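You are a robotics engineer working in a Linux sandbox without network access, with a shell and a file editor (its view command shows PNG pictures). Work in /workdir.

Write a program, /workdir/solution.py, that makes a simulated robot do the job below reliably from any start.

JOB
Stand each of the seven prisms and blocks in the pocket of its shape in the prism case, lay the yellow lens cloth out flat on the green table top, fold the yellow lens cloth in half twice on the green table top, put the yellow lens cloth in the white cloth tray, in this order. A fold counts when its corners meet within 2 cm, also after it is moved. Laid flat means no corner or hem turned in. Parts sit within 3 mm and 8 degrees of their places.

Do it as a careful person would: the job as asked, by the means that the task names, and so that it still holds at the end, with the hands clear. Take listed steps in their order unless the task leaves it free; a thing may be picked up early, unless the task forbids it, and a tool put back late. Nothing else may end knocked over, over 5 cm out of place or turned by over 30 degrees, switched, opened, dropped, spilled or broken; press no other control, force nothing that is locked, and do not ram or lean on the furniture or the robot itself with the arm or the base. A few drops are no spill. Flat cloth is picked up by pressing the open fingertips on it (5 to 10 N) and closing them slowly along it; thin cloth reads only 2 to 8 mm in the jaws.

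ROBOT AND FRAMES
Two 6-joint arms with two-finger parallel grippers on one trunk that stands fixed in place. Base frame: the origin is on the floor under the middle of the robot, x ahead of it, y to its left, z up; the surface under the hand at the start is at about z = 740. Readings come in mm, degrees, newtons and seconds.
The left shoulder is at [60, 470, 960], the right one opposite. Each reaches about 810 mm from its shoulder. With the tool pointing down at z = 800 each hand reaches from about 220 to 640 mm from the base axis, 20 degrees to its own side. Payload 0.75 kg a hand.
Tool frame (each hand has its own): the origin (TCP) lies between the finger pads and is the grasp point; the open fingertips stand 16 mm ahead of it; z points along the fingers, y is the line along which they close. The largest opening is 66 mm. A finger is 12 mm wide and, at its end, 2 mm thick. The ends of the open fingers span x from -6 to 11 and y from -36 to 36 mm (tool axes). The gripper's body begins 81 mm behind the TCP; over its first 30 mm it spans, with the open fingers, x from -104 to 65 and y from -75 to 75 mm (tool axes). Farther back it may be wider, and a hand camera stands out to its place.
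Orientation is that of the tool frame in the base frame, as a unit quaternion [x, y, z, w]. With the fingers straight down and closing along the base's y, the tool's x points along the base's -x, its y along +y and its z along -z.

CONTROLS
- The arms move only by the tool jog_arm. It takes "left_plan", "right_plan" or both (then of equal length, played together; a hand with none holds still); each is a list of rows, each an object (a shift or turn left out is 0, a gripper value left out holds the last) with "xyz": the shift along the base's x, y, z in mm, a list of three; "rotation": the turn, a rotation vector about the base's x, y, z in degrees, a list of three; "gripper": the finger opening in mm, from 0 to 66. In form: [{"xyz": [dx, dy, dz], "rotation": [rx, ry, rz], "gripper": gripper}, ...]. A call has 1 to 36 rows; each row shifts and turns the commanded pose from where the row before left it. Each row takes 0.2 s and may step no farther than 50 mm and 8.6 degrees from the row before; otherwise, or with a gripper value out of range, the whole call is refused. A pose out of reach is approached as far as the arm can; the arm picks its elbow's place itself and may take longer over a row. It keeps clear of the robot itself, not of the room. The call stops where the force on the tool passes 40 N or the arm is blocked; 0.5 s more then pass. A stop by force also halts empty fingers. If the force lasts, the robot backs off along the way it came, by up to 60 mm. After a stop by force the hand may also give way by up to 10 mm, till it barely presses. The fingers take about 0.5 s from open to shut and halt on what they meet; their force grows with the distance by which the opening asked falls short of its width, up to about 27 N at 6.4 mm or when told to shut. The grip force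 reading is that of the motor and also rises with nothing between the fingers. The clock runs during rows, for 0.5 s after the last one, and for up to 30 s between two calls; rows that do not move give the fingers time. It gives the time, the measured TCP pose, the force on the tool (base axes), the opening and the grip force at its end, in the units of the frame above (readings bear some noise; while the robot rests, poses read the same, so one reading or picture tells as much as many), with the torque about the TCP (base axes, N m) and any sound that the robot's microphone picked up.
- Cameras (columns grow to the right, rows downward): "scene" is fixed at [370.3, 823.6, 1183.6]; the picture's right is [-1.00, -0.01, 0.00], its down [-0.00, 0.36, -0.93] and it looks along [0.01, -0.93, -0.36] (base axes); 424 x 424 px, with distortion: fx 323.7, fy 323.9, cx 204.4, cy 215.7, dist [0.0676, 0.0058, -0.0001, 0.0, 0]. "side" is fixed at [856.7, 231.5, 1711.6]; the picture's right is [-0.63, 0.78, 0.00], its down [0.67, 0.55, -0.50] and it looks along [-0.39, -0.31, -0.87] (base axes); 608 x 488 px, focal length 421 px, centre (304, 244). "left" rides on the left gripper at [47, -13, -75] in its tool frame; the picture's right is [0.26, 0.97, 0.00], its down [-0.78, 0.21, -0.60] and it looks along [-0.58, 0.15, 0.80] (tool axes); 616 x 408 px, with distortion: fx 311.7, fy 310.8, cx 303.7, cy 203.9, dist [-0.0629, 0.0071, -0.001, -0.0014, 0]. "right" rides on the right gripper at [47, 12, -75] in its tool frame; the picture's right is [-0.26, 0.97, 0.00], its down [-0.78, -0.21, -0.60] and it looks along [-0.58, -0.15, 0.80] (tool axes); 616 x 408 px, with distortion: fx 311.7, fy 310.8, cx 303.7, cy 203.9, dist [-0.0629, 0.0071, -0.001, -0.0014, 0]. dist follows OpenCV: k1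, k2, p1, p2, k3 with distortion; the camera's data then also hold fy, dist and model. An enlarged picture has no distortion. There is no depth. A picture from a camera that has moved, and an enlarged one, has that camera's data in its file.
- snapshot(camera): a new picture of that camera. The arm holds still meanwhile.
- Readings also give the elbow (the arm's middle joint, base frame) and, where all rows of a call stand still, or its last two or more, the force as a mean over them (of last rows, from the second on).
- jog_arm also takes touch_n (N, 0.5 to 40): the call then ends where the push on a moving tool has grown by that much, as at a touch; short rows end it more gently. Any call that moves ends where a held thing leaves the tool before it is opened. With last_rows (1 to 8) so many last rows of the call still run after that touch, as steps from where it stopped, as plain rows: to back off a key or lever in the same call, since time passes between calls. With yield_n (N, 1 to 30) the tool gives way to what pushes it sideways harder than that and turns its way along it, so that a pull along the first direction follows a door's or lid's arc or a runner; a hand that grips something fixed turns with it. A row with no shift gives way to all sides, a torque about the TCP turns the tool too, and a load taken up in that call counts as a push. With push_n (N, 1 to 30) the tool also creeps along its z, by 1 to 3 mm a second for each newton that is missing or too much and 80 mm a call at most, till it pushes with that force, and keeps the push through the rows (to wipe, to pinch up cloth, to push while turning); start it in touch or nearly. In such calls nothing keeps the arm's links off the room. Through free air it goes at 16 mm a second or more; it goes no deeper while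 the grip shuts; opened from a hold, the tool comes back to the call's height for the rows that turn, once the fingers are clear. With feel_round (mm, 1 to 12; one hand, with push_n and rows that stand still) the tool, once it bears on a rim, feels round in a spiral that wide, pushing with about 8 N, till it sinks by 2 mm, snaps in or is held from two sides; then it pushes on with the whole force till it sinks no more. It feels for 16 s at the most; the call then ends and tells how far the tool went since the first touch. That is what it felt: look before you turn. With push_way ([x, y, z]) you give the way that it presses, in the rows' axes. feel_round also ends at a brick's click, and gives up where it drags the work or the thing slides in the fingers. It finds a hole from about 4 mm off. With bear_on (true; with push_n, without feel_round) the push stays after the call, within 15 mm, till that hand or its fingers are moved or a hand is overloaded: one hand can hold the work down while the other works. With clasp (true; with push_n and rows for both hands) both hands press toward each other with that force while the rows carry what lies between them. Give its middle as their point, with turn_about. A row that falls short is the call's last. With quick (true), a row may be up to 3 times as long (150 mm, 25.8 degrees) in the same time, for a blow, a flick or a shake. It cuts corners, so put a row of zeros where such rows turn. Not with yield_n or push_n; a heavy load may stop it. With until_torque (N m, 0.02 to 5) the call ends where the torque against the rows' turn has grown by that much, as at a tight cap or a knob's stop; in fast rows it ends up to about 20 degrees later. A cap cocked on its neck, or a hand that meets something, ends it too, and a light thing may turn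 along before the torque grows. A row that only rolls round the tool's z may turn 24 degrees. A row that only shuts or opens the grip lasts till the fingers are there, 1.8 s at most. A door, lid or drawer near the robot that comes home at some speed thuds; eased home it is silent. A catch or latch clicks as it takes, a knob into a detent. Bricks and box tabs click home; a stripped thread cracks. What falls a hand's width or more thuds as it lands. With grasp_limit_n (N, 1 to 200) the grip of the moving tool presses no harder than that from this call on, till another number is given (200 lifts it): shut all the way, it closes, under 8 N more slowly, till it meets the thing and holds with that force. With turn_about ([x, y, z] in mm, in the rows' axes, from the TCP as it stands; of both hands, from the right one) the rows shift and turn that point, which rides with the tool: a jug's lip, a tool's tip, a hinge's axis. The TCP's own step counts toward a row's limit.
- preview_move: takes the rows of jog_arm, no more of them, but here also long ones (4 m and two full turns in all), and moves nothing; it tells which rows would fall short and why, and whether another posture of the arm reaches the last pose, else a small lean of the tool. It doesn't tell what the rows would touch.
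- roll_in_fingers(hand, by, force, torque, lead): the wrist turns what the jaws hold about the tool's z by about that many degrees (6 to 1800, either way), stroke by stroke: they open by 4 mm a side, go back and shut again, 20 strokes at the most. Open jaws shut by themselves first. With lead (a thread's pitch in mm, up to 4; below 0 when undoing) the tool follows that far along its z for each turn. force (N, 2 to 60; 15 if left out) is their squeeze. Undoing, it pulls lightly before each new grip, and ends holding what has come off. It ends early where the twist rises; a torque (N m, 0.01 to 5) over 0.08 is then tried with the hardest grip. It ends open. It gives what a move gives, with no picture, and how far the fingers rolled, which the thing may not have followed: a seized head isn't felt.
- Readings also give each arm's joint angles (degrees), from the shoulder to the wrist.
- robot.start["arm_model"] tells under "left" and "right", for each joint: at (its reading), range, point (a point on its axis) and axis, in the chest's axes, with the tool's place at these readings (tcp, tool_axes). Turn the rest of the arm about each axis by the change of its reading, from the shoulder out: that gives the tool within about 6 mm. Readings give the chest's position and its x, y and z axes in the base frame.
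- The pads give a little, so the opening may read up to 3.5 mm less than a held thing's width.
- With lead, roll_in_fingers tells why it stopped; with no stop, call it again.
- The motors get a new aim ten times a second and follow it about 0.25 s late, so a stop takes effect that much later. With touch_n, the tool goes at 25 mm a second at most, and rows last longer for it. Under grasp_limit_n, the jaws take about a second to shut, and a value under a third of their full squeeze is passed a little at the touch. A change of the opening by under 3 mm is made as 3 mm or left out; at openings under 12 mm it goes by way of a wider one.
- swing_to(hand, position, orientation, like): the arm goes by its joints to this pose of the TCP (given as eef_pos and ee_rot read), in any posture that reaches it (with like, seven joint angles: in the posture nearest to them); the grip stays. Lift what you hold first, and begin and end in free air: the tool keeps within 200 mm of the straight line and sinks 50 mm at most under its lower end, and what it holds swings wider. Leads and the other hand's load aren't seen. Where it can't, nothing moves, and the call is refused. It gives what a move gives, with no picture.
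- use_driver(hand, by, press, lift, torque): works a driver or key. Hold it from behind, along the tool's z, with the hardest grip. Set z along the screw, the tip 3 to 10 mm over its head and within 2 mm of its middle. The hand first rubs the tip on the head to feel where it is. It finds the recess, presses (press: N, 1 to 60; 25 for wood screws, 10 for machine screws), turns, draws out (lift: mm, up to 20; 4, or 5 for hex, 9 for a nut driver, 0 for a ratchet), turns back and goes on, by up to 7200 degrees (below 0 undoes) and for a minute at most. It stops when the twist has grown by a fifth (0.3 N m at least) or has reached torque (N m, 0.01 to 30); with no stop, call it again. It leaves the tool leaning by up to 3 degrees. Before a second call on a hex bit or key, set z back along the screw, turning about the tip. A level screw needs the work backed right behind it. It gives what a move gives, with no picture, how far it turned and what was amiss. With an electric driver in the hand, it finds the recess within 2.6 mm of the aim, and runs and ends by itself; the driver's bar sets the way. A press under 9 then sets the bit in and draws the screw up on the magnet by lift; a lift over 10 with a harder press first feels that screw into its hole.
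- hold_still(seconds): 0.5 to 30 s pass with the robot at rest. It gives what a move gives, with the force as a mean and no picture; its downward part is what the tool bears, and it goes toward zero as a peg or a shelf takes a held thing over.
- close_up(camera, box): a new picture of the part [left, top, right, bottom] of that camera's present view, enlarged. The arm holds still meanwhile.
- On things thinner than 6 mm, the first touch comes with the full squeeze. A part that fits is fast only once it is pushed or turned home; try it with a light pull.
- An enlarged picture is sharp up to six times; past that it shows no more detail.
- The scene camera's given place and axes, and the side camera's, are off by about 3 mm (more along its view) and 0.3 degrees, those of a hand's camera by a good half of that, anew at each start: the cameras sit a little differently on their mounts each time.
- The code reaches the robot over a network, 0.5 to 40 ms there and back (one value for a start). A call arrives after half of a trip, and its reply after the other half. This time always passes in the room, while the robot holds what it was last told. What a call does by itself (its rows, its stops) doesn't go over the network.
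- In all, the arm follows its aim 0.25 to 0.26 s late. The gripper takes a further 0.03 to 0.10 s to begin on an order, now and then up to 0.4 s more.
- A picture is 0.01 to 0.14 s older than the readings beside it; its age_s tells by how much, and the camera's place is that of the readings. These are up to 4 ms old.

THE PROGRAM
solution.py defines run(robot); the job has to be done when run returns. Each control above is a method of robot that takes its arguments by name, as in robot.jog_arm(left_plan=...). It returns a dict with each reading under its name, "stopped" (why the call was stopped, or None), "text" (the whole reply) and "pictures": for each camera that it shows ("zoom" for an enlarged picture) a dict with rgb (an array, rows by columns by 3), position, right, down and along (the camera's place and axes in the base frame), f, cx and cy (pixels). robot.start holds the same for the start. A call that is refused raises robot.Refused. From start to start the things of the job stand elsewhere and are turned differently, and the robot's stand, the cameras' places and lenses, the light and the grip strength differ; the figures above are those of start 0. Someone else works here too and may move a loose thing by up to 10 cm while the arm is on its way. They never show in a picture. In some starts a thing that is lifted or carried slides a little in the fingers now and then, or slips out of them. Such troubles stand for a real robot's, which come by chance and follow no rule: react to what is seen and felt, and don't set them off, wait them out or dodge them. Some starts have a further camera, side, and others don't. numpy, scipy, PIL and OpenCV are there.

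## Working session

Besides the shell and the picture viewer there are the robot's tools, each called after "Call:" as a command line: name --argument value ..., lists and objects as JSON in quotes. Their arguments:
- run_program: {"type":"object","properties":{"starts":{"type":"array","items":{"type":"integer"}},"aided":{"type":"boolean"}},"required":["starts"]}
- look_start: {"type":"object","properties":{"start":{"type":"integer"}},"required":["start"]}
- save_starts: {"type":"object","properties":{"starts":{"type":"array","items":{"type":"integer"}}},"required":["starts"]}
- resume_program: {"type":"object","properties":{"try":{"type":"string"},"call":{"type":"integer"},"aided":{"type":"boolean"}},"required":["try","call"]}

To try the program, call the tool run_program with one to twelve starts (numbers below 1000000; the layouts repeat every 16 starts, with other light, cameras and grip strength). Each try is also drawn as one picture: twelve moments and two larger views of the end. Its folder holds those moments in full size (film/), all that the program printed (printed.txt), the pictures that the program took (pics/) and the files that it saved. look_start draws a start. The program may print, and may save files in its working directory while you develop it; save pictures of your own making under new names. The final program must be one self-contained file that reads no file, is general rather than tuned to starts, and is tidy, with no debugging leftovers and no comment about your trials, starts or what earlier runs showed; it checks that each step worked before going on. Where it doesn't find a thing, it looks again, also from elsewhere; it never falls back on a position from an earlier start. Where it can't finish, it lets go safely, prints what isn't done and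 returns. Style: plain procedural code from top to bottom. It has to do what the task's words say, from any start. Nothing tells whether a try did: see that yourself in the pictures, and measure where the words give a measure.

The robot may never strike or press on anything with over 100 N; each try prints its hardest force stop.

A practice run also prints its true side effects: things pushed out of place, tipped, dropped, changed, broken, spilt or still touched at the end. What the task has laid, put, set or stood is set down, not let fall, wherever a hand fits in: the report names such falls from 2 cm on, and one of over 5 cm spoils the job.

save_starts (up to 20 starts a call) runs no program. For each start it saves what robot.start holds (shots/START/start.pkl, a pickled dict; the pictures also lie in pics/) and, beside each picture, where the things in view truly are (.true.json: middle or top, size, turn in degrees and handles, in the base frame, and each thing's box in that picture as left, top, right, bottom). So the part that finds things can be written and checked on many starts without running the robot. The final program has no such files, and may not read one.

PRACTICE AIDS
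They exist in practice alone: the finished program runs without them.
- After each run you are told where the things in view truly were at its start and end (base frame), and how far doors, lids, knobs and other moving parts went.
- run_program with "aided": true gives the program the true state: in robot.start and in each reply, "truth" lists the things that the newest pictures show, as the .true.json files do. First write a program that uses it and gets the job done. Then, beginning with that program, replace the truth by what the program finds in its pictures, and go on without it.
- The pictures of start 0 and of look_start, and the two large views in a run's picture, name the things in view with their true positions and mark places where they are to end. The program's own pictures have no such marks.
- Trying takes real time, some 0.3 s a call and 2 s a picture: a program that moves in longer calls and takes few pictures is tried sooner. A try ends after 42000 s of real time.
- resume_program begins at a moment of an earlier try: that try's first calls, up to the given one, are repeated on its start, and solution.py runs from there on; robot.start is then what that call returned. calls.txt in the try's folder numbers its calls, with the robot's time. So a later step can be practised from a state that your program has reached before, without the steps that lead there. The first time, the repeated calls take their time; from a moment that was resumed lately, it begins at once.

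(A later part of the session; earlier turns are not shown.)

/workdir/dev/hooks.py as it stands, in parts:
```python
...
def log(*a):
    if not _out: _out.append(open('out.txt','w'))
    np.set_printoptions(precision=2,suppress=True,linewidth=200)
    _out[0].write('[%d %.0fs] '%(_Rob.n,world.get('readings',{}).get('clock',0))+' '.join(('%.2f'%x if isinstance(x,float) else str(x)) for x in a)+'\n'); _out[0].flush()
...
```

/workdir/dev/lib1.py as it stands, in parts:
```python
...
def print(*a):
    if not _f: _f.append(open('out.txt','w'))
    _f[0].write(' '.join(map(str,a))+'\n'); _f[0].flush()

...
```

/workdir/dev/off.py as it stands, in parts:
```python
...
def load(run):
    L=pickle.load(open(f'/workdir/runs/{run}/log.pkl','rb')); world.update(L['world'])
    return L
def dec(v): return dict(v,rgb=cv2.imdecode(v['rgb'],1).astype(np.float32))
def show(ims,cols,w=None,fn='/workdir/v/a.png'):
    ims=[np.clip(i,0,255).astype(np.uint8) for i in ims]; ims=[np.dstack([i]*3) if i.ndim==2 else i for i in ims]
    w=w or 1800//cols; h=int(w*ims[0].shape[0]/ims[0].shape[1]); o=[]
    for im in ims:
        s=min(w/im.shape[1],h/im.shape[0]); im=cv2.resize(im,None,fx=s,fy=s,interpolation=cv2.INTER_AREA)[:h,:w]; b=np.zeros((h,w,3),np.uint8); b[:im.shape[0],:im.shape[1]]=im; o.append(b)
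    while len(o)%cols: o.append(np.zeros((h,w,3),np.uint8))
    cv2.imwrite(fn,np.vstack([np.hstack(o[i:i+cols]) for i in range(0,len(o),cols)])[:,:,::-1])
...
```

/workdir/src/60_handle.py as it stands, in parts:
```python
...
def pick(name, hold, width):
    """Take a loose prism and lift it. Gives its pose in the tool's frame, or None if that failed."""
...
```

```bash
cd /workdir && cat src/30_see.py src/45_calibrate.py src/60_handle.py
```

```text
# ---------------------------------------------------------------- pictures

def as_view(picture):
    """A picture free of distortion, with its camera's pose and lens."""
    rgb, focal = np.asarray(picture["rgb"]), float(picture["f"])
    centre = np.array([picture["cx"], picture["cy"]]) - 0.5
    if picture.get("dist") is not None:
        lens = np.array([[focal, 0, centre[0]], [0, picture.get("fy", focal), centre[1]], [0, 0, 1.0]])
        plain = np.array([[focal, 0, centre[0]], [0, focal, centre[1]], [0, 0, 1.0]])
        maps = cv2.initUndistortRectifyMap(lens, np.asarray(picture["dist"], float), None, plain,
                                           rgb.shape[1::-1], cv2.CV_32FC1)
        rgb = cv2.remap(rgb, *maps, cv2.INTER_CUBIC, borderMode=cv2.BORDER_REPLICATE)
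    u, _, vt = np.linalg.svd(np.array([picture["right"], picture["down"], picture["along"]], float).T)
    return {"rgb": rgb.astype(np.float32), "focal": focal, "centre": centre,
            "pose": (np.array(picture["position"], float), u @ vt)}


def project(view, points):
    local = (np.asarray(points, float) - view["pose"][0]) @ view["pose"][1]
    return local[..., :2] / np.maximum(local[..., 2:], 1e-3) * view["focal"] + view["centre"]


def on_plane(view, pixels, z):
    """Where the rays through these pixels meet the height z."""
    flat = (np.asarray(pixels, float) - view["centre"]) / view["focal"]
    rays = np.concatenate([flat, np.ones_like(flat[..., :1])], axis=-1) @ view["pose"][1].T
    return view["pose"][0] + rays * (z - view["pose"][0][2]) / np.minimum(rays[..., 2:], -1e-3)


def inside(view, pixels, border=0.0):
    height, width = view["rgb"].shape[:2]
    return np.all((pixels >= border) & (pixels <= np.array([width, height]) - 1 - border), axis=-1)


def sample(image, pixels):
    """Values of an image at a two-dimensional array of pixels; zero outside."""
    pixels = np.clip(pixels, -1e4, 1e4).astype(np.float32)
    return cv2.remap(image.astype(np.float32, copy=False), pixels[..., 0], pixels[..., 1], cv2.INTER_LINEAR)


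def bare_view(camera):
    """What a camera would see now, without taking the picture."""
    view = dict(world["lenses"][camera])
    if camera in HANDS:
        view["pose"] = compose(tool(camera), camera_mount(camera))
    return view


def look(camera, around=None):
    """Take a picture, enlarged on the points `around` if any are given."""
    whole, box = bare_view(camera), None
    if around is not None:
        size, pixels = np.array(whole["rgb"].shape[1::-1]), project(whole, around)
        low, high = np.clip(pixels.min(axis=0), 0, size), np.clip(pixels.max(axis=0), 0, size)
        half = size * max(((high - low) / size).max(), 1 / 6) / 2
        middle = np.clip((low + high) / 2, half, size - half)
        if half[0] < 0.42 * size[0]:
            box = [int(round(v)) for v in np.r_[middle - half, middle + half]]
    if box is None:
        view = as_view(world["robot"].snapshot(camera=camera)["pictures"][camera])
    else:
        view = as_view(world["robot"].close_up(camera=camera, box=box)["pictures"]["zoom"])
    view["camera"] = camera
    if camera in HANDS:
        view.update(pose=whole["pose"], q=world[camera]["q"].copy(), opening=opening(camera))
    return view


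def grid_on(low, high, step, z):
    """Points on a level plane: rows run along y, columns along x."""
    x, y = np.meshgrid(np.arange(low[0], high[0], step), np.arange(low[1], high[1], step))
    return np.stack([x, y, np.full_like(x, z)], axis=-1)


def edge_normals(view, points, tangents):
    """Pixels of points on edges, and the edges' normals in the picture."""
    pixels = project(view, points)
    along = unit(project(view, points + 0.1 * tangents) - pixels)
    return pixels, np.c_[-along[:, 1], along[:, 0]]


def edge_slopes(view, points, normals, pivot):
    """How far points move along their normals, in pixels, for a shift (mm) and turn (degrees) about `pivot`."""
    position, R = view["pose"]
    local = (points - position) @ R
    depth = local[:, 2:]
    per_mm = np.c_[normals, -(normals * local[:, :2]).sum(axis=1, keepdims=True) / depth] @ R.T * view["focal"] / depth
    return np.c_[per_mm, np.radians(np.cross(points - pivot, per_mm))]


def strongest_step(strength, offsets):
    """For each row of edge strengths: the offset of its peak, to a fraction of a pixel, and the peak's height."""
    peak, height = strength.argmax(axis=1), strength.max(axis=1)
    close = np.abs(offsets - offsets[peak][:, None]) < 1.6
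    weight = np.clip(strength - 0.6 * height[:, None], 0, None) * close + 1e-9
    return (weight * offsets).sum(axis=1) / weight.sum(axis=1), height * (peak > 0) * (peak < len(offsets) - 1)


def robust_step(slopes, misses, scale, prior, step=0.0):
    """Least squares that shrugs off misses well beyond `scale`. Gives the step and its information."""
    step = step + np.zeros(slopes.shape[1])
    for width in (3.0, 2.0, 1.4, 1.0, 1.0):
        weight = 1.0 / (1.0 + ((misses - slopes @ step) / (width * scale)) ** 2) ** 2
        information = slopes.T @ (slopes * weight[:, None]) + prior
        step = np.linalg.solve(information, slopes.T @ (weight * misses))
    return step, information


def nudged(pose, step):
    return pose[0] + step[:3], to_matrix(step[3:]) @ pose[1]


def viewpoint(hand, target, distance, direction, pixel=(300, 150), roll=None):
    """Joints that put `target` at that pixel of the hand's camera, seen as nearly as possible from
    `distance` along `direction`. `roll` asks for a heading of the tool. None if there are none."""
    lens, mount, best = world["lenses"][hand], camera_mount(hand), (np.inf, None)
    ray = mount[1] @ unit(np.r_[(np.array(pixel) - lens["centre"]) / lens["focal"], 1.0])
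    away = unit(lifted(target - world[hand]["shoulder"], 0.0))
    for give in (0.0, 0.15, 0.3, 0.5, 0.8, 1.2):
        sight = unit(unit(direction) + give * away)
        base = Rotation.align_vectors([sight], [ray])[0].as_matrix()
        for spin in range(0, 360, 20):
            R = to_matrix(sight * spin) @ base
            pose = (target - sight * distance * (1 + 0.3 * give) - R @ mount[0], R)
            q = posture_for(hand, pose, margin=3.0)
            if q is None or lowest_point(pose) < TABLE_Z + 75.0 or pose[0][0] < 240.0:
                continue
            cost = 200.0 * give + 0.25 * np.abs(q - world[hand]["q"]).max() + 0.1 * abs(q[3])
            cost += 0.0 if roll is None else abs(wrap(heading(R[:, 1]) - 90.0 - roll))
            best = min(best, (cost, q), key=lambda option: option[0])
    return best[1]


def sight_line(outward, tilt):
    """A direction that looks down, tilted toward a heading."""
    return bearing(outward) * np.sin(np.radians(tilt)) - UP * np.cos(np.radians(tilt))


def level(pose):
    return lifted(pose[0], FOAM_Z), turn(2, heading(pose[1][:, 0]))


def hidden_mask(view, prisms=()):
    """What the fingers, the seated prisms and some other (name, pose) prisms cover in a picture."""
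    hidden = finger_mask(view).astype(np.uint8)
    for name, pose in [(name, seat(name)) for name in world["seated"]] + list(prisms):
        pixels = project(view, apply(pose, corners_of(name) * 1.04)).clip(-2e4, 2e4)
        cv2.fillConvexPoly(hidden, cv2.convexHull(pixels.astype(np.int32)), 1)
    return hidden


def sight_case(view, anew=False):
    """Fit the case in a picture, near where it was last seen or else anywhere. None if that fails."""
    fit = None if anew else track_case(view, world["case"], 10.0, hidden_mask(view))
    if fit is None or fit[2] < 300.0:
        rough = find_case(view)
        fit = rough and track_case(view, rough, 12.0, finger_mask(view))
    return fit if fit and fit[2] > 200.0 else None


def locate_case():
    """Find the case with the fixed cameras or, failing that, with the left hand's. Tells whether it was found."""
    for camera in [c for c in ("side", "scene") if c in world["lenses"]]:
        rough = find_case(look(camera))
        if rough:
            view = look(camera, apply(rough, box_corners([0, 0, 0], CASE_HALF + 15.0)))
            fit = track_case(view, rough, 12.0, finger_mask(view))
            world["case"] = level(fit[0] if fit else rough)
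            return True
    for y in (300.0, 50.0, 550.0):
        q = viewpoint("left", np.array([560.0, y, TABLE_Z]), 420.0, sight_line(0.0, 20.0))
        fit = q is not None and swing("left", q, grip=66.0) and sight_case(look("left"), anew=True)
        if fit:
            world["case"] = level(fit[0])
            return True
    return False


# Views of the case for calibration: distance, tilt, and heading and roll away from the arm's own heading.
CALIBRATION_VIEWS = [(300, 20, 0, 0), (260, 30, -70, -60), (330, 10, 0, -80), (260, 50, -20, -10),
                     (260, 30, 70, 60), (330, 10, 0, 80), (220, 20, 0, 0), (300, 45, 40, -40), (300, 45, -40, 50)]


def calibrate_arm(hand, hands):
    """Look at the case from many sides and fit the calibration of `hands`. Tells whether enough views agree."""
    for distance, tilt, side, roll in CALIBRATION_VIEWS:
        own = [s for s in world["sightings"] if s["hand"] == hand]
        away = world["case"][0] - world[hand]["shoulder"]
        distance += 0.8 * max(0.0, np.linalg.norm(away[:2]) - 600.0)
        q = viewpoint(hand, world["case"][0], distance, sight_line(heading(away) + side, tilt), (300, 170),
                      heading(away) + roll)
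        if q is None or not swing(hand, q, grip=66.0):
            continue
        view = look(hand, apply(world["case"], box_corners([0, 0, 0], CASE_HALF + 5.0)) if len(own) > 1 else None)
        fit = sight_case(view, anew=len(own) < 2)
        if fit:
            add_sighting(view, fit, len(own) > 1)
            calibrate(hands)
    return sum(s["hand"] == hand and s["misfit"] < 8.0 for s in world["sightings"]) >= 4


def add_sighting(view, fit, trusted=True):
    """Note a sighting, as that of a new stay if the case is clearly not where it was."""
    shift, twist = gap(level(fit[0]), world["case"])
    if trusted and (shift > 12.0 or twist > 3.0):
        world["stay"] += 1
    note_sighting(view, fit)


# ---------------------------------------------------------------- handling the prisms, with the left hand

CARRY_Z = TABLE_Z + 47.0
# The face of the robot's own platform, with the margin that the arms keep from it.
PLATFORM = np.array([[183.0, y, z] for y in range(-800, 800, 12) for z in range(836, 745, -15)])
# Ways to pinch a prism: the heading along which the fingers close, a point of that line, and how unsteady it is.
PINCHES = {
    "triangular prism": [(angle, (0, 0), 0.0) for angle in (30, 90, 150)],
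    "half round block": [(90, (0, 0), 0.0), (0, (0, -12.0), 60.0)],
    "right angle prism": [(45, (0, 0), 0.0), (0, (0, -16.0), 30.0), (90, (-16.0, 0), 30.0), (135, (0, 0), 90.0)],
    "oblong block": [(0, (0, 0), 0.0), (90, (0, 0), 3.0)],
    "round rod lens": [(angle, (0, 0), 0.0) for angle in range(0, 180, 15)],
    "splitter cube": [(0, (0, 0), 0.0), (90, (0, 0), 0.0)],
    "trapezoid prism": [(90, (0, 0), 0.0), (33, (-7.0, 0), 40.0), (147, (7.0, 0), 40.0), (0, (0, -10.0), 120.0)],
}


def end_swap(name):
    """The half turn that swaps a prism's ends and leaves its shape as it is: every shape has a mirror line."""
    return np.zeros(3), to_matrix(180.0 * bearing(45.0 if name == "right angle prism" else 90.0))


def righted(name, pose):
    return pose if pose[1][2, 2] >= 0 else compose(pose, end_swap(name))


def is_lying(pose):
    return abs(pose[1][2, 2]) < 0.7


def seat(name, yaw=0.0):
    """Pose of a prism that stands in its pocket."""
    return compose(world["case"], (lifted(POCKETS[name], PRISM_LENGTH / 2 - POCKET_DEPTH), turn(2, yaw)))


def shifted(pose, by):
    return pose[0] + by, pose[1]


def obstacles(but):
    """Points on all that stands about, except for the prism `but`."""
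    poses = dict(world["loose"], **{name: seat(name) for name in world["seated"]})
    points = [apply(pose, wire_frame(name, 4.0)[0]) for name, pose in poses.items() if name != but]
    lid = grid_on(-CASE_HALF, CASE_HALF + 0.1, 7.0, 0.0).reshape(-1, 3)
    return np.concatenate(points + [apply(world["case"], lid), PLATFORM])


def across(name, angle, point):
    """Middle and width of a prism along a closing direction."""
    extent = (OUTLINES[name] - point) @ bearing(angle)[:2]
    return lifted(point, 0.0) + bearing(angle) * (extent.max() + extent.min()) / 2, np.ptp(extent)


def upright_holds(name):
    """Holds on a prism's upper half: (the tool's pose in the prism's frame, width, cost)."""
    for (angle, point, unsteady), side, lean in itertools.product(
            PINCHES[name], (-90, 90), (0, 12, -12, 24, -24, 34, -34, 44)):
        middle, width = across(name, angle, point)
        R = pointing(angle + side, lean)
        under = 5.0 * R[2, 2] - 6.5 * abs(R[2, 0])
        yield (middle - UP * under - 11.0 * R[:, 2], R), width, unsteady + 0.5 * abs(lean)


def any_holds(name, pose):
    """Holds on a prism that lies or leans. The slanting ones let a quarter turn about the closing line stand it up."""
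    down = -pose[1][2]
    floor = max(apply(pose, corners_of(name))[:, 2].min(), FOAM_Z if over_case(pose[0]) else TABLE_Z)
    lines = [(bearing(angle), *across(name, angle, point), unsteady) for angle, point, unsteady in PINCHES[name]]
    lines = [line for line in lines if abs(line[0] @ down) < 0.3] + [(UP, centroid(name), PRISM_LENGTH, 0.0)]
    for (axis, middle, width, unsteady), side, lean in itertools.product(
            lines, (1, -1), (0, 20, -20, 35, -36, -39, -42, 48, 51, 54)):
        ahead = unit(down - (down @ axis) * axis)
        R = np.c_[np.cross(side * axis, ahead), side * axis, ahead] @ turn(1, -lean)
        hold = (middle - 10.0 * R[:, 2], R)
        lack = max(0.0, floor + 2.5 - lowest_point(compose(pose, hold), width))
        if lack < 5.0 and abs(axis @ down) < 0.55:
            yield shifted(hold, -lack * down), width, unsteady + 3.0 * lack + 0.1 * abs(lean)


def strain(pose, gape, points, retreat):
    """How awkward a pose of the tool is, or None if it or the way back from it is out of reach or cramped."""
    q, back = posture_for("left", pose), posture_for("left", shifted(pose, retreat))
    if q is None or back is None or np.abs(q - back).max() > 50.0 or lowest_point(pose, gape) < TABLE_Z - 1.5:
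        return None
    points = points[np.abs(points - pose[0]).max(axis=1) < 170.0]
    room = min(clearance(way, gape, points[points[:, 2] > FOAM_Z + 1.0]) for way in (pose, shifted(pose, retreat / 2)))
    if room < 3.0 or clearance(pose, gape, points) < 1.5 or apply(pose, BODY_CORNERS)[:, 2].min() < TABLE_Z + 15.0:
        return None
    bent = max(0.0, 50.0 - q[2]) + max(0.0, 35.0 - q[4]) + 0.1 * abs(q[3]) + 0.03 * abs(q[5])
    return 3.0 * max(0.0, 10.0 - room) + bent


def best_transfer(name, pose, holds, goals):
    """The best way to take a prism from `pose` to one of the poses `goals`: (cost, hold, width, goal), or None."""
< truncated lines 306-349 >
...     for closer in (False, True):
            if closer and share < 0.65:
                seeing = [view for view in (close_look(spot, *way) for way in ((5, 0), (32, 60), (32, -60))) if view]
            if share < 0.65 and len(seeing) > 1:
                share, name, pose = max((identify(seeing, spot, names, z) for z in floors), key=lambda fit: fit[0])
        if share > 0.6:
            world["loose"][name] = righted(name, pose)


def look_at_case(side=0.0, tilt=15.0):
    """Find the case anew and look at it with the left hand. Gives the picture, or None."""
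    for searched in (False, True):
        if searched and not locate_case():
            break
        away = world["case"][0] - world["left"]["shoulder"]
        q = viewpoint("left", world["case"][0], 280.0, sight_line(heading(away) + side, tilt), (300, 150))
        if q is not None and swing("left", q, grip=66.0):
            view = look("left")
            fit = sight_case(view)
            if fit:
                world["case"] = level(fit[0])
                return view
    return None


def survey():
    """Look over the left arm's part of the table until all loose prisms are found."""
    world["loose"], views = {}, [view for view in [look_at_case()] if view]
    rounds = [[(340, 130, -90), (350, 330, -90), (350, 480, 90), (420, 250, 90), (400, 330, 0)],
              [(330, 30, -45), (480, 80, -90), (520, 300, 0), (500, 520, 90), (340, 620, 90), (330, 300, 45)],
              [(400, -80, -60), (620, 150, -45), (650, 400, 0), (600, 620, 45), (420, 700, 60)]]
    for places in rounds:
        for x, y, roll in places:
            q = viewpoint("left", np.array([x, y, TABLE_Z]), 310.0, sight_line(roll, 12.0), (300, 170), roll)
            if q is not None and swing("left", q, grip=66.0):
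                views.append(look("left"))
        world["surveyed"] = views
        spots = [spot for spot in glass_spots(views, TABLE_Z + 16.0) if spot[0] > 225.0 and not over_case(spot, -5.0)]
        examine(spots + [spot for spot in glass_spots(views, FOAM_Z + 13.0) if over_case(spot, 10.0)], views)
        if len(world["loose"]) + len(world["seated"]) == len(OUTLINES):
            break


def free_spots(name, near):
    """A few places on the bare table with room for a prism and the hand round it, the handiest first."""
    grid, views = grid_on((260, -60), (620, 700), 5.0, TABLE_Z), world["surveyed"]
    share, count = share_seen(views, [table_and_glass(view)[0] for view in views], grid)
    bare = np.pad((share > 0.6) & (count > 0.5), 1)
    room = np.minimum(ndimage.distance_transform_edt(bare)[1:-1, 1:-1] * 5.0 + 25.0,
                      cKDTree(obstacles(name)[:, :2]).query(grid[..., :2])[0])
    reach = np.linalg.norm((grid - world["left"]["shoulder"])[..., :2], axis=2)
    way = np.linalg.norm(grid - near, axis=2)
    merit, spots = np.minimum(room, 100.0) - 0.15 * np.abs(reach - 430.0) - 0.05 * way - 1e3 * (room < 55.0), []
    while len(spots) < 5 and merit.max() > -500.0:
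        spots.append(grid[np.unravel_index(merit.argmax(), merit.shape)])
        merit[np.linalg.norm(grid - spots[-1], axis=2) < 60.0] = -1e3
    return spots


def on_table(name, spot, ways):
    """Poses of a prism that touches the table at a spot, oriented in these ways and turned all round."""
    return [(spot - UP * (corners_of(name) @ way[2]).min(), turn(2, yaw) @ way)
            for way in ways for yaw in range(0, 360, 30)]


def rests_at(name, spot, upright):
    """Poses in which a prism rests on the table at a spot: on either end, or else on its broad sides."""
    if upright:
        ways = [np.eye(3), end_swap(name)[1]]
    else:
        ends = np.array([OUTLINES[name], np.roll(OUTLINES[name], -1, axis=0)]) - centroid(name)[:2]
        footing = np.abs((ends * unit(ends[1] - ends[0])).sum(axis=2)).min(axis=0)
        downs = side_normals(name)[footing > 0.5 * footing.max()]
        ways = [np.array([UP, np.cross(UP, down), -down]) for down in downs[::max(1, len(downs) // 8)]]
    return on_table(name, spot, ways)


def tipping_transfer(name, pose, holds, spot):
    """A transfer that takes a prism by its ends and leans it so far that it settles on one of them; or None."""
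    transfers = []
    for hold, width, cost in holds:
        footing = ((corners_of(name) - centroid(name)) @ hold[1][:, 2]).max()
        if abs(hold[1][2, 1]) > 0.9 and footing > 17.0:
            goals = on_table(name, spot, [pointing(0.0) @ turn(0, side * 50.0) @ hold[1].T for side in (1, -1)])
            transfers.append(best_transfer(name, pose, [(hold, width, cost - 3.0 * footing)], goals))
    return min(filter(None, transfers), key=lambda option: option[0], default=None)


def way_round(name, pose, spots, may_lie=True):
    """A transfer to the bare table from which a prism can go into its pocket, or at least be stood up; or None."""
    holds = any_holds(name, pose) if pose[1][2, 2] < 0.9 else upright_holds(name)
    holds, fallback = [hold for hold in holds if best_transfer(name, pose, [hold], [pose])], None
    for upright in (True, False):
        for spot in spots:
            transfers = [best_transfer(name, pose, holds, [goal]) for goal in rests_at(name, spot, upright)]
            for transfer in sorted(filter(None, transfers), key=lambda option: option[0])[:8]:
                goal = righted(name, transfer[3])
                if not may_lie or (best_transfer(name, goal, upright_holds(name), seats(name)) if upright
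                                   else way_round(name, goal, spots[:2], False)):
                    return transfer
                fallback = fallback or (transfer if upright else None)
        for spot in spots:
            fallback = fallback or tipping_transfer(name, pose, holds, spot)
        if fallback or not may_lie:
            return fallback
    return None


def holding():
    return opening("left") > 8.0 and world["readings"]["left_gripper_force"] > 4.0


def pick(name, hold, width):
    """Take a loose prism and lift it. Gives its pose in the tool's frame, or None if that failed."""
    pose, gape = world["loose"][name], min(width + 14.0, 66.0)
    grasp = compose(pose, hold)
    q = posture_for("left", shifted(grasp, -45.0 * grasp[1][:, 2]))
    if q is None or not swing("left", q, floor=CARRY_Z + 15.0, grip=66.0):
        return None
    patch = patch_of(look("left", box_corners(pose[0], [30, 30, 18])), pose[0], 0.25)
    above = FOAM_Z if over_case(pose[0]) else -np.inf
    pose, share = track_prism([patch], name, pose, 4.0, (0.1, 0.1, 2.0, 0.4, 0.4, 0.03), above)
    grasp = compose(pose, hold)
    if share < 0.6 or not move({"left": [shifted(grasp, -20.0 * grasp[1][:, 2])]}, 15.0, {"left": gape}):
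        return None
    move({"left": [shifted(grasp, -4.0 * grasp[1][:, 2])]}, 6.0)
    settle({"left": grasp}, 0.9, 5)
    world["missed"].append(grasp)
    if gap(tool("left"), grasp)[0] > 5.0:
        move({"left": [shifted(tool("left"), -45.0 * grasp[1][:, 2])]}, 15.0)
        return None
    held = compose(inverse(tool("left")), pose)
    held[0][1] -= compose(inverse(tool("left")), grasp)[0][1]
    set_grips({"left": width - 2.0}, 3)
    set_grips({"left": 0.0})
    del world["loose"][name]
    raise_load(name, held)
    if not holding():
        return None
    world["missed"].pop()
    return held


def raise_load(name, held):
    lack = CARRY_Z - lowest_point(tool("left"), opening("left"), apply(held, corners_of(name)))
    move({"left": [shifted(tool("left"), lack * UP)]}, 15.0)


def carry(name, held, goal):
    """Take the held prism to a place at carrying height over `goal`. Tells whether it got there."""
    over = compose(shifted(goal, (CARRY_Z - apply(goal, corners_of(name))[:, 2].min()) * UP), inverse(held))
    q = posture_for("left", over, margin=0.5)
    return q is not None and swing("left", q, CARRY_Z, 30.0, load=apply(held, corners_of(name))) and holding()


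def see_held(view, name, held, above=-np.inf):
    """The pose of the held prism in the tool's frame as a picture shows it, or None."""
    pose = compose(tool("left"), held)
    patch = patch_of(view, pose[0], 0.16, 42.0)
    for reach, slack in ((3.0, 1.0), (8.0, 0.3)):
        fit, share = track_prism([patch], name, pose, reach, slack * np.array([0.3, 0.3, 0.6, 0.1, 0.1, 0.03]), above)
        if share > 0.55 and holding():
            return compose(inverse(tool("left")), fit)
    return None


def see_pocket(view, name, held):
    """Fit the case round a pocket, in a picture taken with its prism in the hand. Tells whether that worked."""
    hidden = hidden_mask(view, [(name, compose(tool("left"), held))])
    for reach, spread, length in ((3.0, (1.5, 1.5, 0.3, 0.1, 0.1, 0.7), 60.0), (12.0, (6, 6, 1, 0.3, 0.3, 3), 120.0)):
        fit = track_case(view, level(world["case"]), reach, hidden, spread, POCKETS[name])
        if fit and fit[2] > length:
            world["case"] = fit[0]
            return True
    return False


def let_go(by=10.0):
    set_grips({"left": opening("left") + by}, 2)
    move({"left": [shifted(tool("left"), 45.0 * UP)]}, 12.0)


def set_down(name, held, goal):
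    """Set the held prism on the table at `goal` and see how it rests. Tells whether it got there."""
    if not carry(name, held, goal):
        return False
    held = see_held(look("left"), name, held) or held
    for pose in (compose(goal, inverse(held)), tool("left")):
        height = apply(compose(pose, held), corners_of(name))[:, 2].min() - TABLE_Z
        if move({"left": [shifted(pose, (5.0 - height) * UP)]}, 10.0):
            break
    move({"left": [shifted(tool("left"), -7.0 * UP)]}, 2.0)
    if 0.5 < abs(goal[1][2, 2]) < 0.9:
        set_grips({"left": 58.0}, 6)
        move({"left": [shifted(tool("left"), -35.0 * unit(lifted(tool("left")[1][:, 2], 0.0)))]}, 5.0)
    let_go(16.0)
    examine([lifted(apply(goal, centroid(name)), TABLE_Z + 15.0)], [])
    return True


def put_aside(name, held):
    """Get the held prism out of the hand: onto the bare table or, failing that, straight down."""
    points = obstacles(name)
    for upright, spot in itertools.product((True, False), free_spots(name, tool("left")[0])):
        costs = [(strain(compose(goal, inverse(held)), opening("left") + 10.0, points, 40.0 * UP), goal)
                 for goal in rests_at(name, spot, upright)]
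        costs = [(cost + 0.2 * gap(goal, compose(tool("left"), held))[1], goal) for cost, goal in costs if cost is not None]
        if not holding() or costs and set_down(name, held, min(costs, key=lambda option: option[0])[1]):
            return
    floor = FOAM_Z if over_case(tool("left")[0], 15.0) else TABLE_Z
    move({"left": [shifted(tool("left"), (floor - apply(compose(tool("left"), held), corners_of(name))[:, 2].min()) * UP)]}, 5.0)
    let_go(16.0)


def misplacement(name, pose, goal):
    """How far the corners of a prism's foot are, at worst, from being right over those of `goal`."""
    foot = corners_of(name)[:len(OUTLINES[name])]
    if name == "round rod lens":
        foot = foot.mean(axis=0, keepdims=True)
    return np.linalg.norm((apply(pose, foot) - apply(goal, foot))[:, :2], axis=1).max()


def insert(name, held, yaw):
    """Stand the held prism in its pocket. Gives None when it is in, else its last known pose in the tool's frame."""
    def lower_to(height, speed):
        return move({"left": [compose(shifted(seat(name, yaw), (POCKET_DEPTH + height) * UP), inverse(held))]}, speed)

    def height_now():
        return compose(tool("left"), held)[0][2] - seat(name)[0][2] - POCKET_DEPTH

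    def measure():
        nonlocal held
        view = look("left")
        seen = see_held(view, name, held, FOAM_Z + 0.5)
        held = seen or held
        return seen is not None and see_pocket(view, name, held)

    if not (carry(name, held, seat(name, yaw)) and measure()):
        if not (holding() and locate_case() and carry(name, held, seat(name, yaw)) and measure()):
            return held
    for _ in range(6):
        if not (lower_to(5.0, 10.0) and measure() or lower_to(25.0, 10.0) and measure() and lower_to(5.0, 10.0)):
            break
        for tries in range(14):
            lower_to(2.0, 5.0)
            if misplacement(name, compose(tool("left"), held), seat(name, yaw)) < 0.4 + 0.04 * tries:
                break
        lower_to(-5.0, 2.0)
        if height_now() < -2.2:
            lower_to(-POCKET_DEPTH, 3.0)
            lower_to(-POCKET_DEPTH - 4.0, 2.0)
            held = see_held(look("left"), name, held, FOAM_Z + 0.5) or held
            if height_now() < 2.5 - POCKET_DEPTH and holding():
                let_go()
                return None
    raise_load(name, held)
    return held


def check_seats():
    """Look at the case from three sides and keep as seated only the prisms that stand right in their pockets."""
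    views = [view for view in (look_at_case(*way) for way in ((-60, 30), (60, 30), (0, 10))) if view]
    for name, yaw in list(world["seated"].items()):
        goal = seat(name, yaw)
        patches = [patch_of(view, goal[0]) for view in views if shows(view, goal[0])]
        pose, share = track_prism(patches, name, goal, 4.0, above=FOAM_Z + 1.0)
        if share < 0.5 or gap(pose, goal)[0] > 3.5 or pose[1][2, 2] < np.cos(np.radians(6.0)):
            del world["seated"][name]


def next_transfer():
    """The prism to move next, its transfer, and whether that ends in the pocket. Far pockets come first."""
    names = sorted(world["loose"], key=lambda name: (
        not over_case(world["loose"][name][0]), -np.linalg.norm(seat(name)[0] - world["left"]["shoulder"])))
    for name in names:
        pose = world["loose"][name]
        transfer = None if is_lying(pose) else best_transfer(name, pose, upright_holds(name), seats(name))
        if transfer:
            return name, transfer, True
    for name in names:
        transfer = way_round(name, world["loose"][name], free_spots(name, world["loose"][name][0]))
        if transfer:
            return name, transfer, False
    return None, None, False


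def stand_prisms():
    """Bring all prisms into their pockets. Tells whether they are seen to stand there."""
    for _ in range(30):
        if len(world["seated"]) == len(OUTLINES):
            check_seats()
            if len(world["seated"]) == len(OUTLINES):
                return True
        if not world["loose"]:
            survey()
        name, transfer, final = next_transfer()
        held = transfer and pick(name, *transfer[1:3])
        if held and final:
            yaw = heading((world["case"][1].T @ transfer[3][1])[:, 0])
            held = insert(name, held, yaw)
            world["case"] = level(world["case"])
            if held is None:
                world["seated"][name] = yaw
                continue
        elif held and set_down(name, held, transfer[3]) and name in world["loose"]:
            continue
        if held and holding():
            put_aside(name, held)
        world["loose"] = {}
    return False
```

```bash
cd /workdir && for f in e27 e30 e33 e34 e35 top last st cc; do echo "## $f"; cat dev/$f.py; done; cat dev/blob.py
```

```text
## e27
def main(robot):
    prepare(robot)
    o=spread_cloth(); checkpoint('flat')
    if o is None: return
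    fold_over(four_corners(o,heading(world['place'][1][:,0]))); put_down(world['place']); o=see_cloth(); checkpoint('fold1')
def run(robot): dev_run(robot,main)
## e30
ORDER=[0,1,2]
def main(robot):
    restore(robot,BLOB); o=see_cloth()
    place=(np.array([435.,30,740]),np.eye(3))
    log('turn',turn_strip(four_corners(o,heading(world['place'][1][:,0])),place)); put_down(place); world['cloth']=place[0]
    o=see_cloth(); checkpoint('turned'); C=four_corners(o,0.)
    global KW
    for k,KW in TRIALS:
        hand='left' if k<2 else 'right'; trial(hand,C[k],**KW)
def run(robot): dev_run(robot,main)
## e33
def main(robot):
    restore(robot,BLOB); o=see_cloth(); C=four_corners(o,0.)
    fold_over(dict(left=C[1],right=C[2]),dict(left=C[0],right=C[3]),dict(left='scrape',right='scrape')); put_down(world['place']); world['tag']='after'; look('left'); look('right'); o=see_cloth(); checkpoint('fold2')
def run(robot): dev_run(robot,main)
## e34
def main(robot):
    restore(robot,BLOB); hand='left'
    for (g,d,r),k,end,out in TR:
        o=see_cloth(); log(spread4()); checkpoint('s%d'%_Rob.n); T=TC().mean(0); C=min(four_corners(o,0.),key=lambda c:np.linalg.norm(c['at']-T[:2]))
        PINCHES[k]=[(g,d,r)]*3
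        ways=pinch_stances(hand,C,[k],lambda y:0.5*abs(wrap(y+(90 if k=='scrape' else 0)-C['inward'],180)))
        if not ways: log('none'); continue
        swing('right',rest('right')); way=ways[0]
        if not pinch({hand:way}): continue
        world['tag']='study'; look(hand); log('pinched',spread4())
        out=bearing(out); first=tip(hand); W=draping(np.array(end),out,200.)
        rise=[lifted(first+t*(W[0]-first),TABLE_Z+z*(W[0][2]-TABLE_Z)) for t,z in ((0,.13),(0,.4),(.1,.65),(.3,.9),(.7,1))]
        y=way['yaw']+wrap(heading(out)-C['inward'])
        log('lead',lead({hand:rise+W[:1]},{hand:np.linspace(way['yaw'],y,6)})); look('right'); log('hang',spread4())
        log('lead',lead({hand:W[1:]},{hand:[y]*6})); look(hand); log('down',spread4()); release([hand]); look(hand); world['cloth']=np.array(end)+100*out
    o=see_cloth(); log(spread4())
def run(robot): dev_run(robot,main)
TR=[((60,22,9),'scrape',(340,130,740.),-45),((64,20,0),'squeeze',(340,130,740.),-45),((64,20,0),'squeeze',(340,130,740.),-45)]
## e35
def main(robot):
    restore(robot,BLOB); o=see_cloth(); log(spread4())
    log(carry_to_tray(four_corners(o,0.)[2])); put_down(world['place']); world['cloth']=world['tray'][0]; see_cloth(); log(spread4())
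def run(robot): dev_run(robot,main)
## top
# top.py cols width run...  : top-down crops of every watch, with true corners
exec(open('/workdir/dev/off.py').read())
cols,w=int(sys.argv[1]),int(sys.argv[2]); ims=[]
for run in sys.argv[3:]:
    L=load(run); groups=[]
    for v in L['views']:
        if v['tag']=='watch':
            if groups and v['n']==groups[-1][-1]['n']+1: groups[-1].append(v)
            else: groups.append([v])
    row=[]
    for g in groups:
        vs=[dec(v) for v in g]; cloth=chart(vs)[0]; P=MAP[cloth][:,:2]; c=(P.min(0)+P.max(0))/2
        G=grid_on(c-230,c+230,1.25,741.5); acc=0; ws=0
        for v in vs[::-1]:
            px=project(v,G); wt=sample(~finger_mask(v),px)[...,None]*(1 if v is vs[-1] else .01); acc=acc+wt*sample(v['rgb'],px); ws=ws+wt
        im=acc/np.maximum(ws,1e-6); m=im.mean(); im=np.ascontiguousarray(((im-m)*1.4+135).clip(0,255).astype(np.uint8).transpose(1,0,2)[::-1,::-1])
        px=lambda p:(int((c[1]+230-p[1])/1.25),int((c[0]+230-p[0])/1.25))
        for k in corners_along(outline_of(cloth)): cv2.circle(im,px(k['at']),7,(0,0,255),1)
        T=g[-1]['truth'].get('yellow lens cloth')
        if T:
            for k,p in enumerate(T['own_corners']): cv2.circle(im,px(p),3,(255,0,0),-1); cv2.putText(im,str(k),(px(p)[0]+6,px(p)[1]),0,.6,(200,0,0),2)
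        cv2.putText(im,'%s %d'%(run[9:],g[-1]['n']),(3,20),0,.7,(0,0,0),2); row.append(im)
    while len(row)%cols: row.append(row[0]*0)
    ims+=row
show(ims,cols,w)
## last
# last.py run n cols width [tags]: the last n views
exec(open('/workdir/dev/off.py').read())
L=load(sys.argv[1]); V=[v for v in L['views'] if len(sys.argv)<6 or str(v['tag']) in sys.argv[5].split(',')][-int(sys.argv[2]):]
show([dec(v)['rgb'].astype(np.uint8) for v in V],int(sys.argv[3]),int(sys.argv[4])); print([(v['n'],v['tag'],v['camera'][0]) for v in V])
## st
# st.py run [cols width]: crops round the fingertips of the 'study' views
exec(open('/workdir/dev/off.py').read())
cols,w=(int(sys.argv[2]),int(sys.argv[3])) if len(sys.argv)>2 else (4,300)
L=load(sys.argv[1]); ims=[]
for v in L['views']:
    if v['tag']=='study':
        d=dec(v); c=project(d,apply(tool_at(v['camera'],v['q']),TIP)); s=130
        M=np.array([[w/2/s,0,w/2-c[0]*w/2/s],[0,w/2/s,w*.45-c[1]*w/2/s]]); im=cv2.warpAffine(d['rgb'],M,(w,int(w*.8)),flags=cv2.INTER_CUBIC); im=np.ascontiguousarray((im*150/np.percentile(im,80)).clip(0,255).astype(np.uint8))
        for k,p in enumerate(v['truth']['yellow lens cloth']['own_corners']):
            u=M@np.r_[project(d,np.array(p,float)),1]
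            if np.abs(u).max()<2000: cv2.circle(im,(int(u[0]),int(u[1])),2,(255,0,0),-1); cv2.putText(im,str(k),(int(u[0])+3,int(u[1])),0,.5,(255,0,0),1)
        ims.append(im)
show(ims,cols,w)
## cc
# cc.py cols width run tag[,tag] from to : crops of hand views round the nearest true corner
exec(open('/workdir/dev/off.py').read())
cols,w,tags=int(sys.argv[1]),int(sys.argv[2]),sys.argv[3].split(','); ims=[]
for spec in sys.argv[4:]:
  run,a,b=spec.split(':'); a,b=int(a),int(b); L=load(run)
  for v in L['views']:
    if str(v['tag']) in tags and a<=v['n']<=b:
        d=dec(v); T=np.array(v['truth']['yellow lens cloth']['own_corners']); t=apply(tool_at(v['camera'],v['q']),TIP); k=np.linalg.norm(T-t,axis=1).argmin()
        c=project(d,T[k]); s=d['focal']*42/np.linalg.norm(T[k]-d['pose'][0])
        M=np.array([[w/2/s,0,w/2-c[0]*w/2/s],[0,w/2/s,w/2-c[1]*w/2/s]]); im=cv2.warpAffine(d['rgb'],M,(w,w),flags=cv2.INTER_CUBIC); im=np.ascontiguousarray((im*150/np.percentile(im,70)).clip(0,255).astype(np.uint8))
        cv2.circle(im,(w//2,w//2),2,(255,0,0),-1); cv2.putText(im,'%d %s k%d z%d'%(v['n'],v['camera'][0],k,T[k,2]-741),(3,16),0,.55,(255,0,255),2); ims.append(im)
show(ims,cols,w); print(len(ims))
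import sys,pickle,zlib,base64
c=pickle.load(open(f'/workdir/runs/{sys.argv[1]}/log.pkl','rb'))['ckpt'][sys.argv[2]]
open('/workdir/dev/_blob.py','w').write('BLOB=%r\n'%base64.b64encode(zlib.compress(pickle.dumps(c))).decode()); print('call',c[0])
```

```bash
cd /workdir && cat dev/off.py; grep -E "PINCH|SEE|HELD|D01|PLAN|STOP" runs/041_start1/out.txt | cut -c1-260; python3 dev/last.py 041_start1 30 3 500 None,study,hover,held | cut -c1-900
```

```text
import glob,pickle,sys,time,json
exec(''.join(open(f).read() for f in sorted(glob.glob('/workdir/src/*.py'))))
np.set_printoptions(precision=2,suppress=True,linewidth=200)
class Fake:
    def __init__(s,n): s.start=pickle.load(open(f'/workdir/shots/{n%16}/start.pkl','rb'))
def truth0(n): return {t['name']:t for t in json.load(open(f'/workdir/shots/{n%16}/pics/000_side.true.json'))['things']}
def load(run):
    L=pickle.load(open(f'/workdir/runs/{run}/log.pkl','rb')); world.update(L['world'])
    return L
def dec(v): return dict(v,rgb=cv2.imdecode(v['rgb'],1).astype(np.float32))
def show(ims,cols,w=None,fn='/workdir/v/a.png'):
    ims=[np.clip(i,0,255).astype(np.uint8) for i in ims]; ims=[np.dstack([i]*3) if i.ndim==2 else i for i in ims]
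    w=w or 1800//cols; h=int(w*ims[0].shape[0]/ims[0].shape[1]); o=[]
    for im in ims:
        s=min(w/im.shape[1],h/im.shape[0]); im=cv2.resize(im,None,fx=s,fy=s,interpolation=cv2.INTER_AREA)[:h,:w]; b=np.zeros((h,w,3),np.uint8); b[:im.shape[0],:im.shape[1]]=im; o.append(b)
    while len(o)%cols: o.append(np.zeros((h,w,3),np.uint8))
    cv2.imwrite(fn,np.vstack([np.hstack(o[i:i+cols]) for i in range(0,len(o),cols)])[:,:,::-1])
def draw_prism(im,view,name,pose,col=(255,0,0)):
    fr=wire_frame(name,1.5); w=edges_in_sight(fr,apply(inverse(pose),view['pose'][0]))
    for p in project(view,apply(pose,fr[0][w>0])): cv2.circle(im,(int(p[0]*8),int(p[1]*8)),6,col,-1,cv2.LINE_AA,3)
    return im
def u8(v): return np.ascontiguousarray(np.clip(v['rgb'],0,255).astype(np.uint8))
[234 407s] SEE area 0.24 [140. 147. 132. 139.] 11.54 ([[589, 104, 748], [563, 102, 754], [572, 84, 751], [574, 104, 742]], 0.27, 769.0)
[234 407s] D01 27 D32 22 D03 16 D12 20 D02 26 D13 16
[242 428s] PINCH l scrape 22 off 0 lean 30 ang 90 k0 d12 z7 new open 2.00
[243 428s] pinched D01 18 D32 15 D03 10 D12 20 D02 7 D13 11
[245 432s] hang D01 17 D32 15 D03 9 D12 19 D02 7 D13 11
[247 436s] down D01 15 D32 15 D03 9 D12 18 D02 6 D13 11
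[248 436s]  HELD {'l': ([340.0, 129.0, 749.0], 1.8, [(0, [-12.0, -3.0, 7.0]), (1, [-17.0, -11.0, 19.0]), (2, [-8.0, 1.0, 9.0]), (3, [-19.0, -9.0, 9.0])])}
[254 448s] SEE area 0.23 [141. 114. 149. 136.] 14.28 ([[319, 134, 758], [307, 116, 758], [331, 133, 763], [311, 123, 754]], 0.25, 766.0)
[254 448s] D01 22 D32 24 D03 14 D12 30 D02 13 D13 9
[261 464s] PINCH l squeeze 20 off -90 lean 0 ang 90 k1 d7 z17 used open 2.90
[262 464s] pinched D01 38 D32 20 D03 13 D12 14 D02 26 D13 29
[264 469s] hang D01 222 D32 13 D03 195 D12 23 D02 204 D13 29
[266 473s] down D01 154 D32 21 D03 165 D12 25 D02 165 D13 29
[267 473s]  HELD {'l': ([340.0, 130.0, 750.0], 2.7, [(1, [-2.0, 3.0, 11.0]), (2, [-6.0, 16.0, -10.0]), (3, [-25.0, 17.0, 0.0])])}
[273 480s] SEE area 0.25 [143. 170. 126. 122.] 42.19 ([[313, -18, 746], [316, 149, 757], [337, 148, 741], [314, 143, 743]], 0.27, 788.0)
[273 480s] D01 167 D32 24 D03 161 D12 26 D02 168 D13 15
[280 494s] PINCH l squeeze 20 off -90 lean 0 ang 90 k3 d8 z2 used open 2.90
[281 494s] pinched D01 162 D32 12 D03 154 D12 21 D02 158 D13 19
[283 499s] hang D01 184 D32 16 D03 194 D12 19 D02 178 D13 19
[285 503s] down D01 215 D32 17 D03 205 D12 24 D02 207 D13 19
[286 503s]  HELD {'l': ([340.0, 129.0, 749.0], 2.7, [(1, [-23.0, 17.0, 16.0]), (2, [-14.0, 10.0, -5.0]), (3, [-7.0, 8.0, 11.0])])}
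[292 510s] SEE area 0.24 [134. 218. 105. 132.] 44.43 ([[343, -67, 746], [313, 148, 753], [321, 136, 741], [333, 139, 753]], 0.27, 780.0)
[292 510s] D01 217 D32 17 D03 206 D12 19 D02 204 D13 22
[(237, 'hover', 'l'), (243, 'study', 'l'), (245, 'study', 'r'), (247, 'study', 'l'), (248, 'held', 'l'), (251, None, 'l'), (257, 'hover', 'l'), (262, 'study', 'l'), (264, 'study', 'r'), (266, 'study', 'l'), (267, 'held', 'l'), (270, None, 'l'), (276, 'hover', 'l'), (281, 'study', 'l'), (283, 'study', 'r'), (285, 'study', 'l'), (286, 'held', 'l'), (289, None, 'l')]
```

```bash
cd /workdir && cat > dev/pick.py <<'E'
# pick.py run cols width n1 n2 ... : whole views by call number
exec(open('/workdir/dev/off.py').read())
L=load(sys.argv[1]); N=[int(a) for a in sys.argv[4:]]
show([dec(v)['rgb'].astype(np.uint8) for v in L['views'] if v['n'] in N],int(sys.argv[2]),int(sys.argv[3]))
E
python3 dev/pick.py 041_start1 3 600 237 243 245 247 251 257; python3 - <<'E'
import pickle
L=pickle.load(open('/workdir/runs/041_start1/log.pkl','rb'))
print(L['views'][3]['truth']['yellow lens cloth'])
print(L['views'][3]['truth']['white cloth tray'])
E
```

```text
{'name': 'yellow lens cloth', 'centre': [521.0, 41.0, 745.0], 'corners': [[584.0, -36.0, 742.0], [565.0, 110.0, 763.0], [452.0, 119.0, 741.0], [447.0, -29.0, 758.0]], 'top_z': 764.0, 'own_corners': [[577.0, 89.0, 748.0], [566.0, 99.0, 758.0], [581.0, 87.0, 753.0], [570.0, 96.0, 748.0]], 'lies_open': 0.26}
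{'name': 'white cloth tray', 'centre': [383.0, -244.0, 752.0], 'size': [210.0, 210.0, 25.0], 'yaw': -106.0, 'tilt': 0, 'foot_top_z': [740.0, 765.0]}
```

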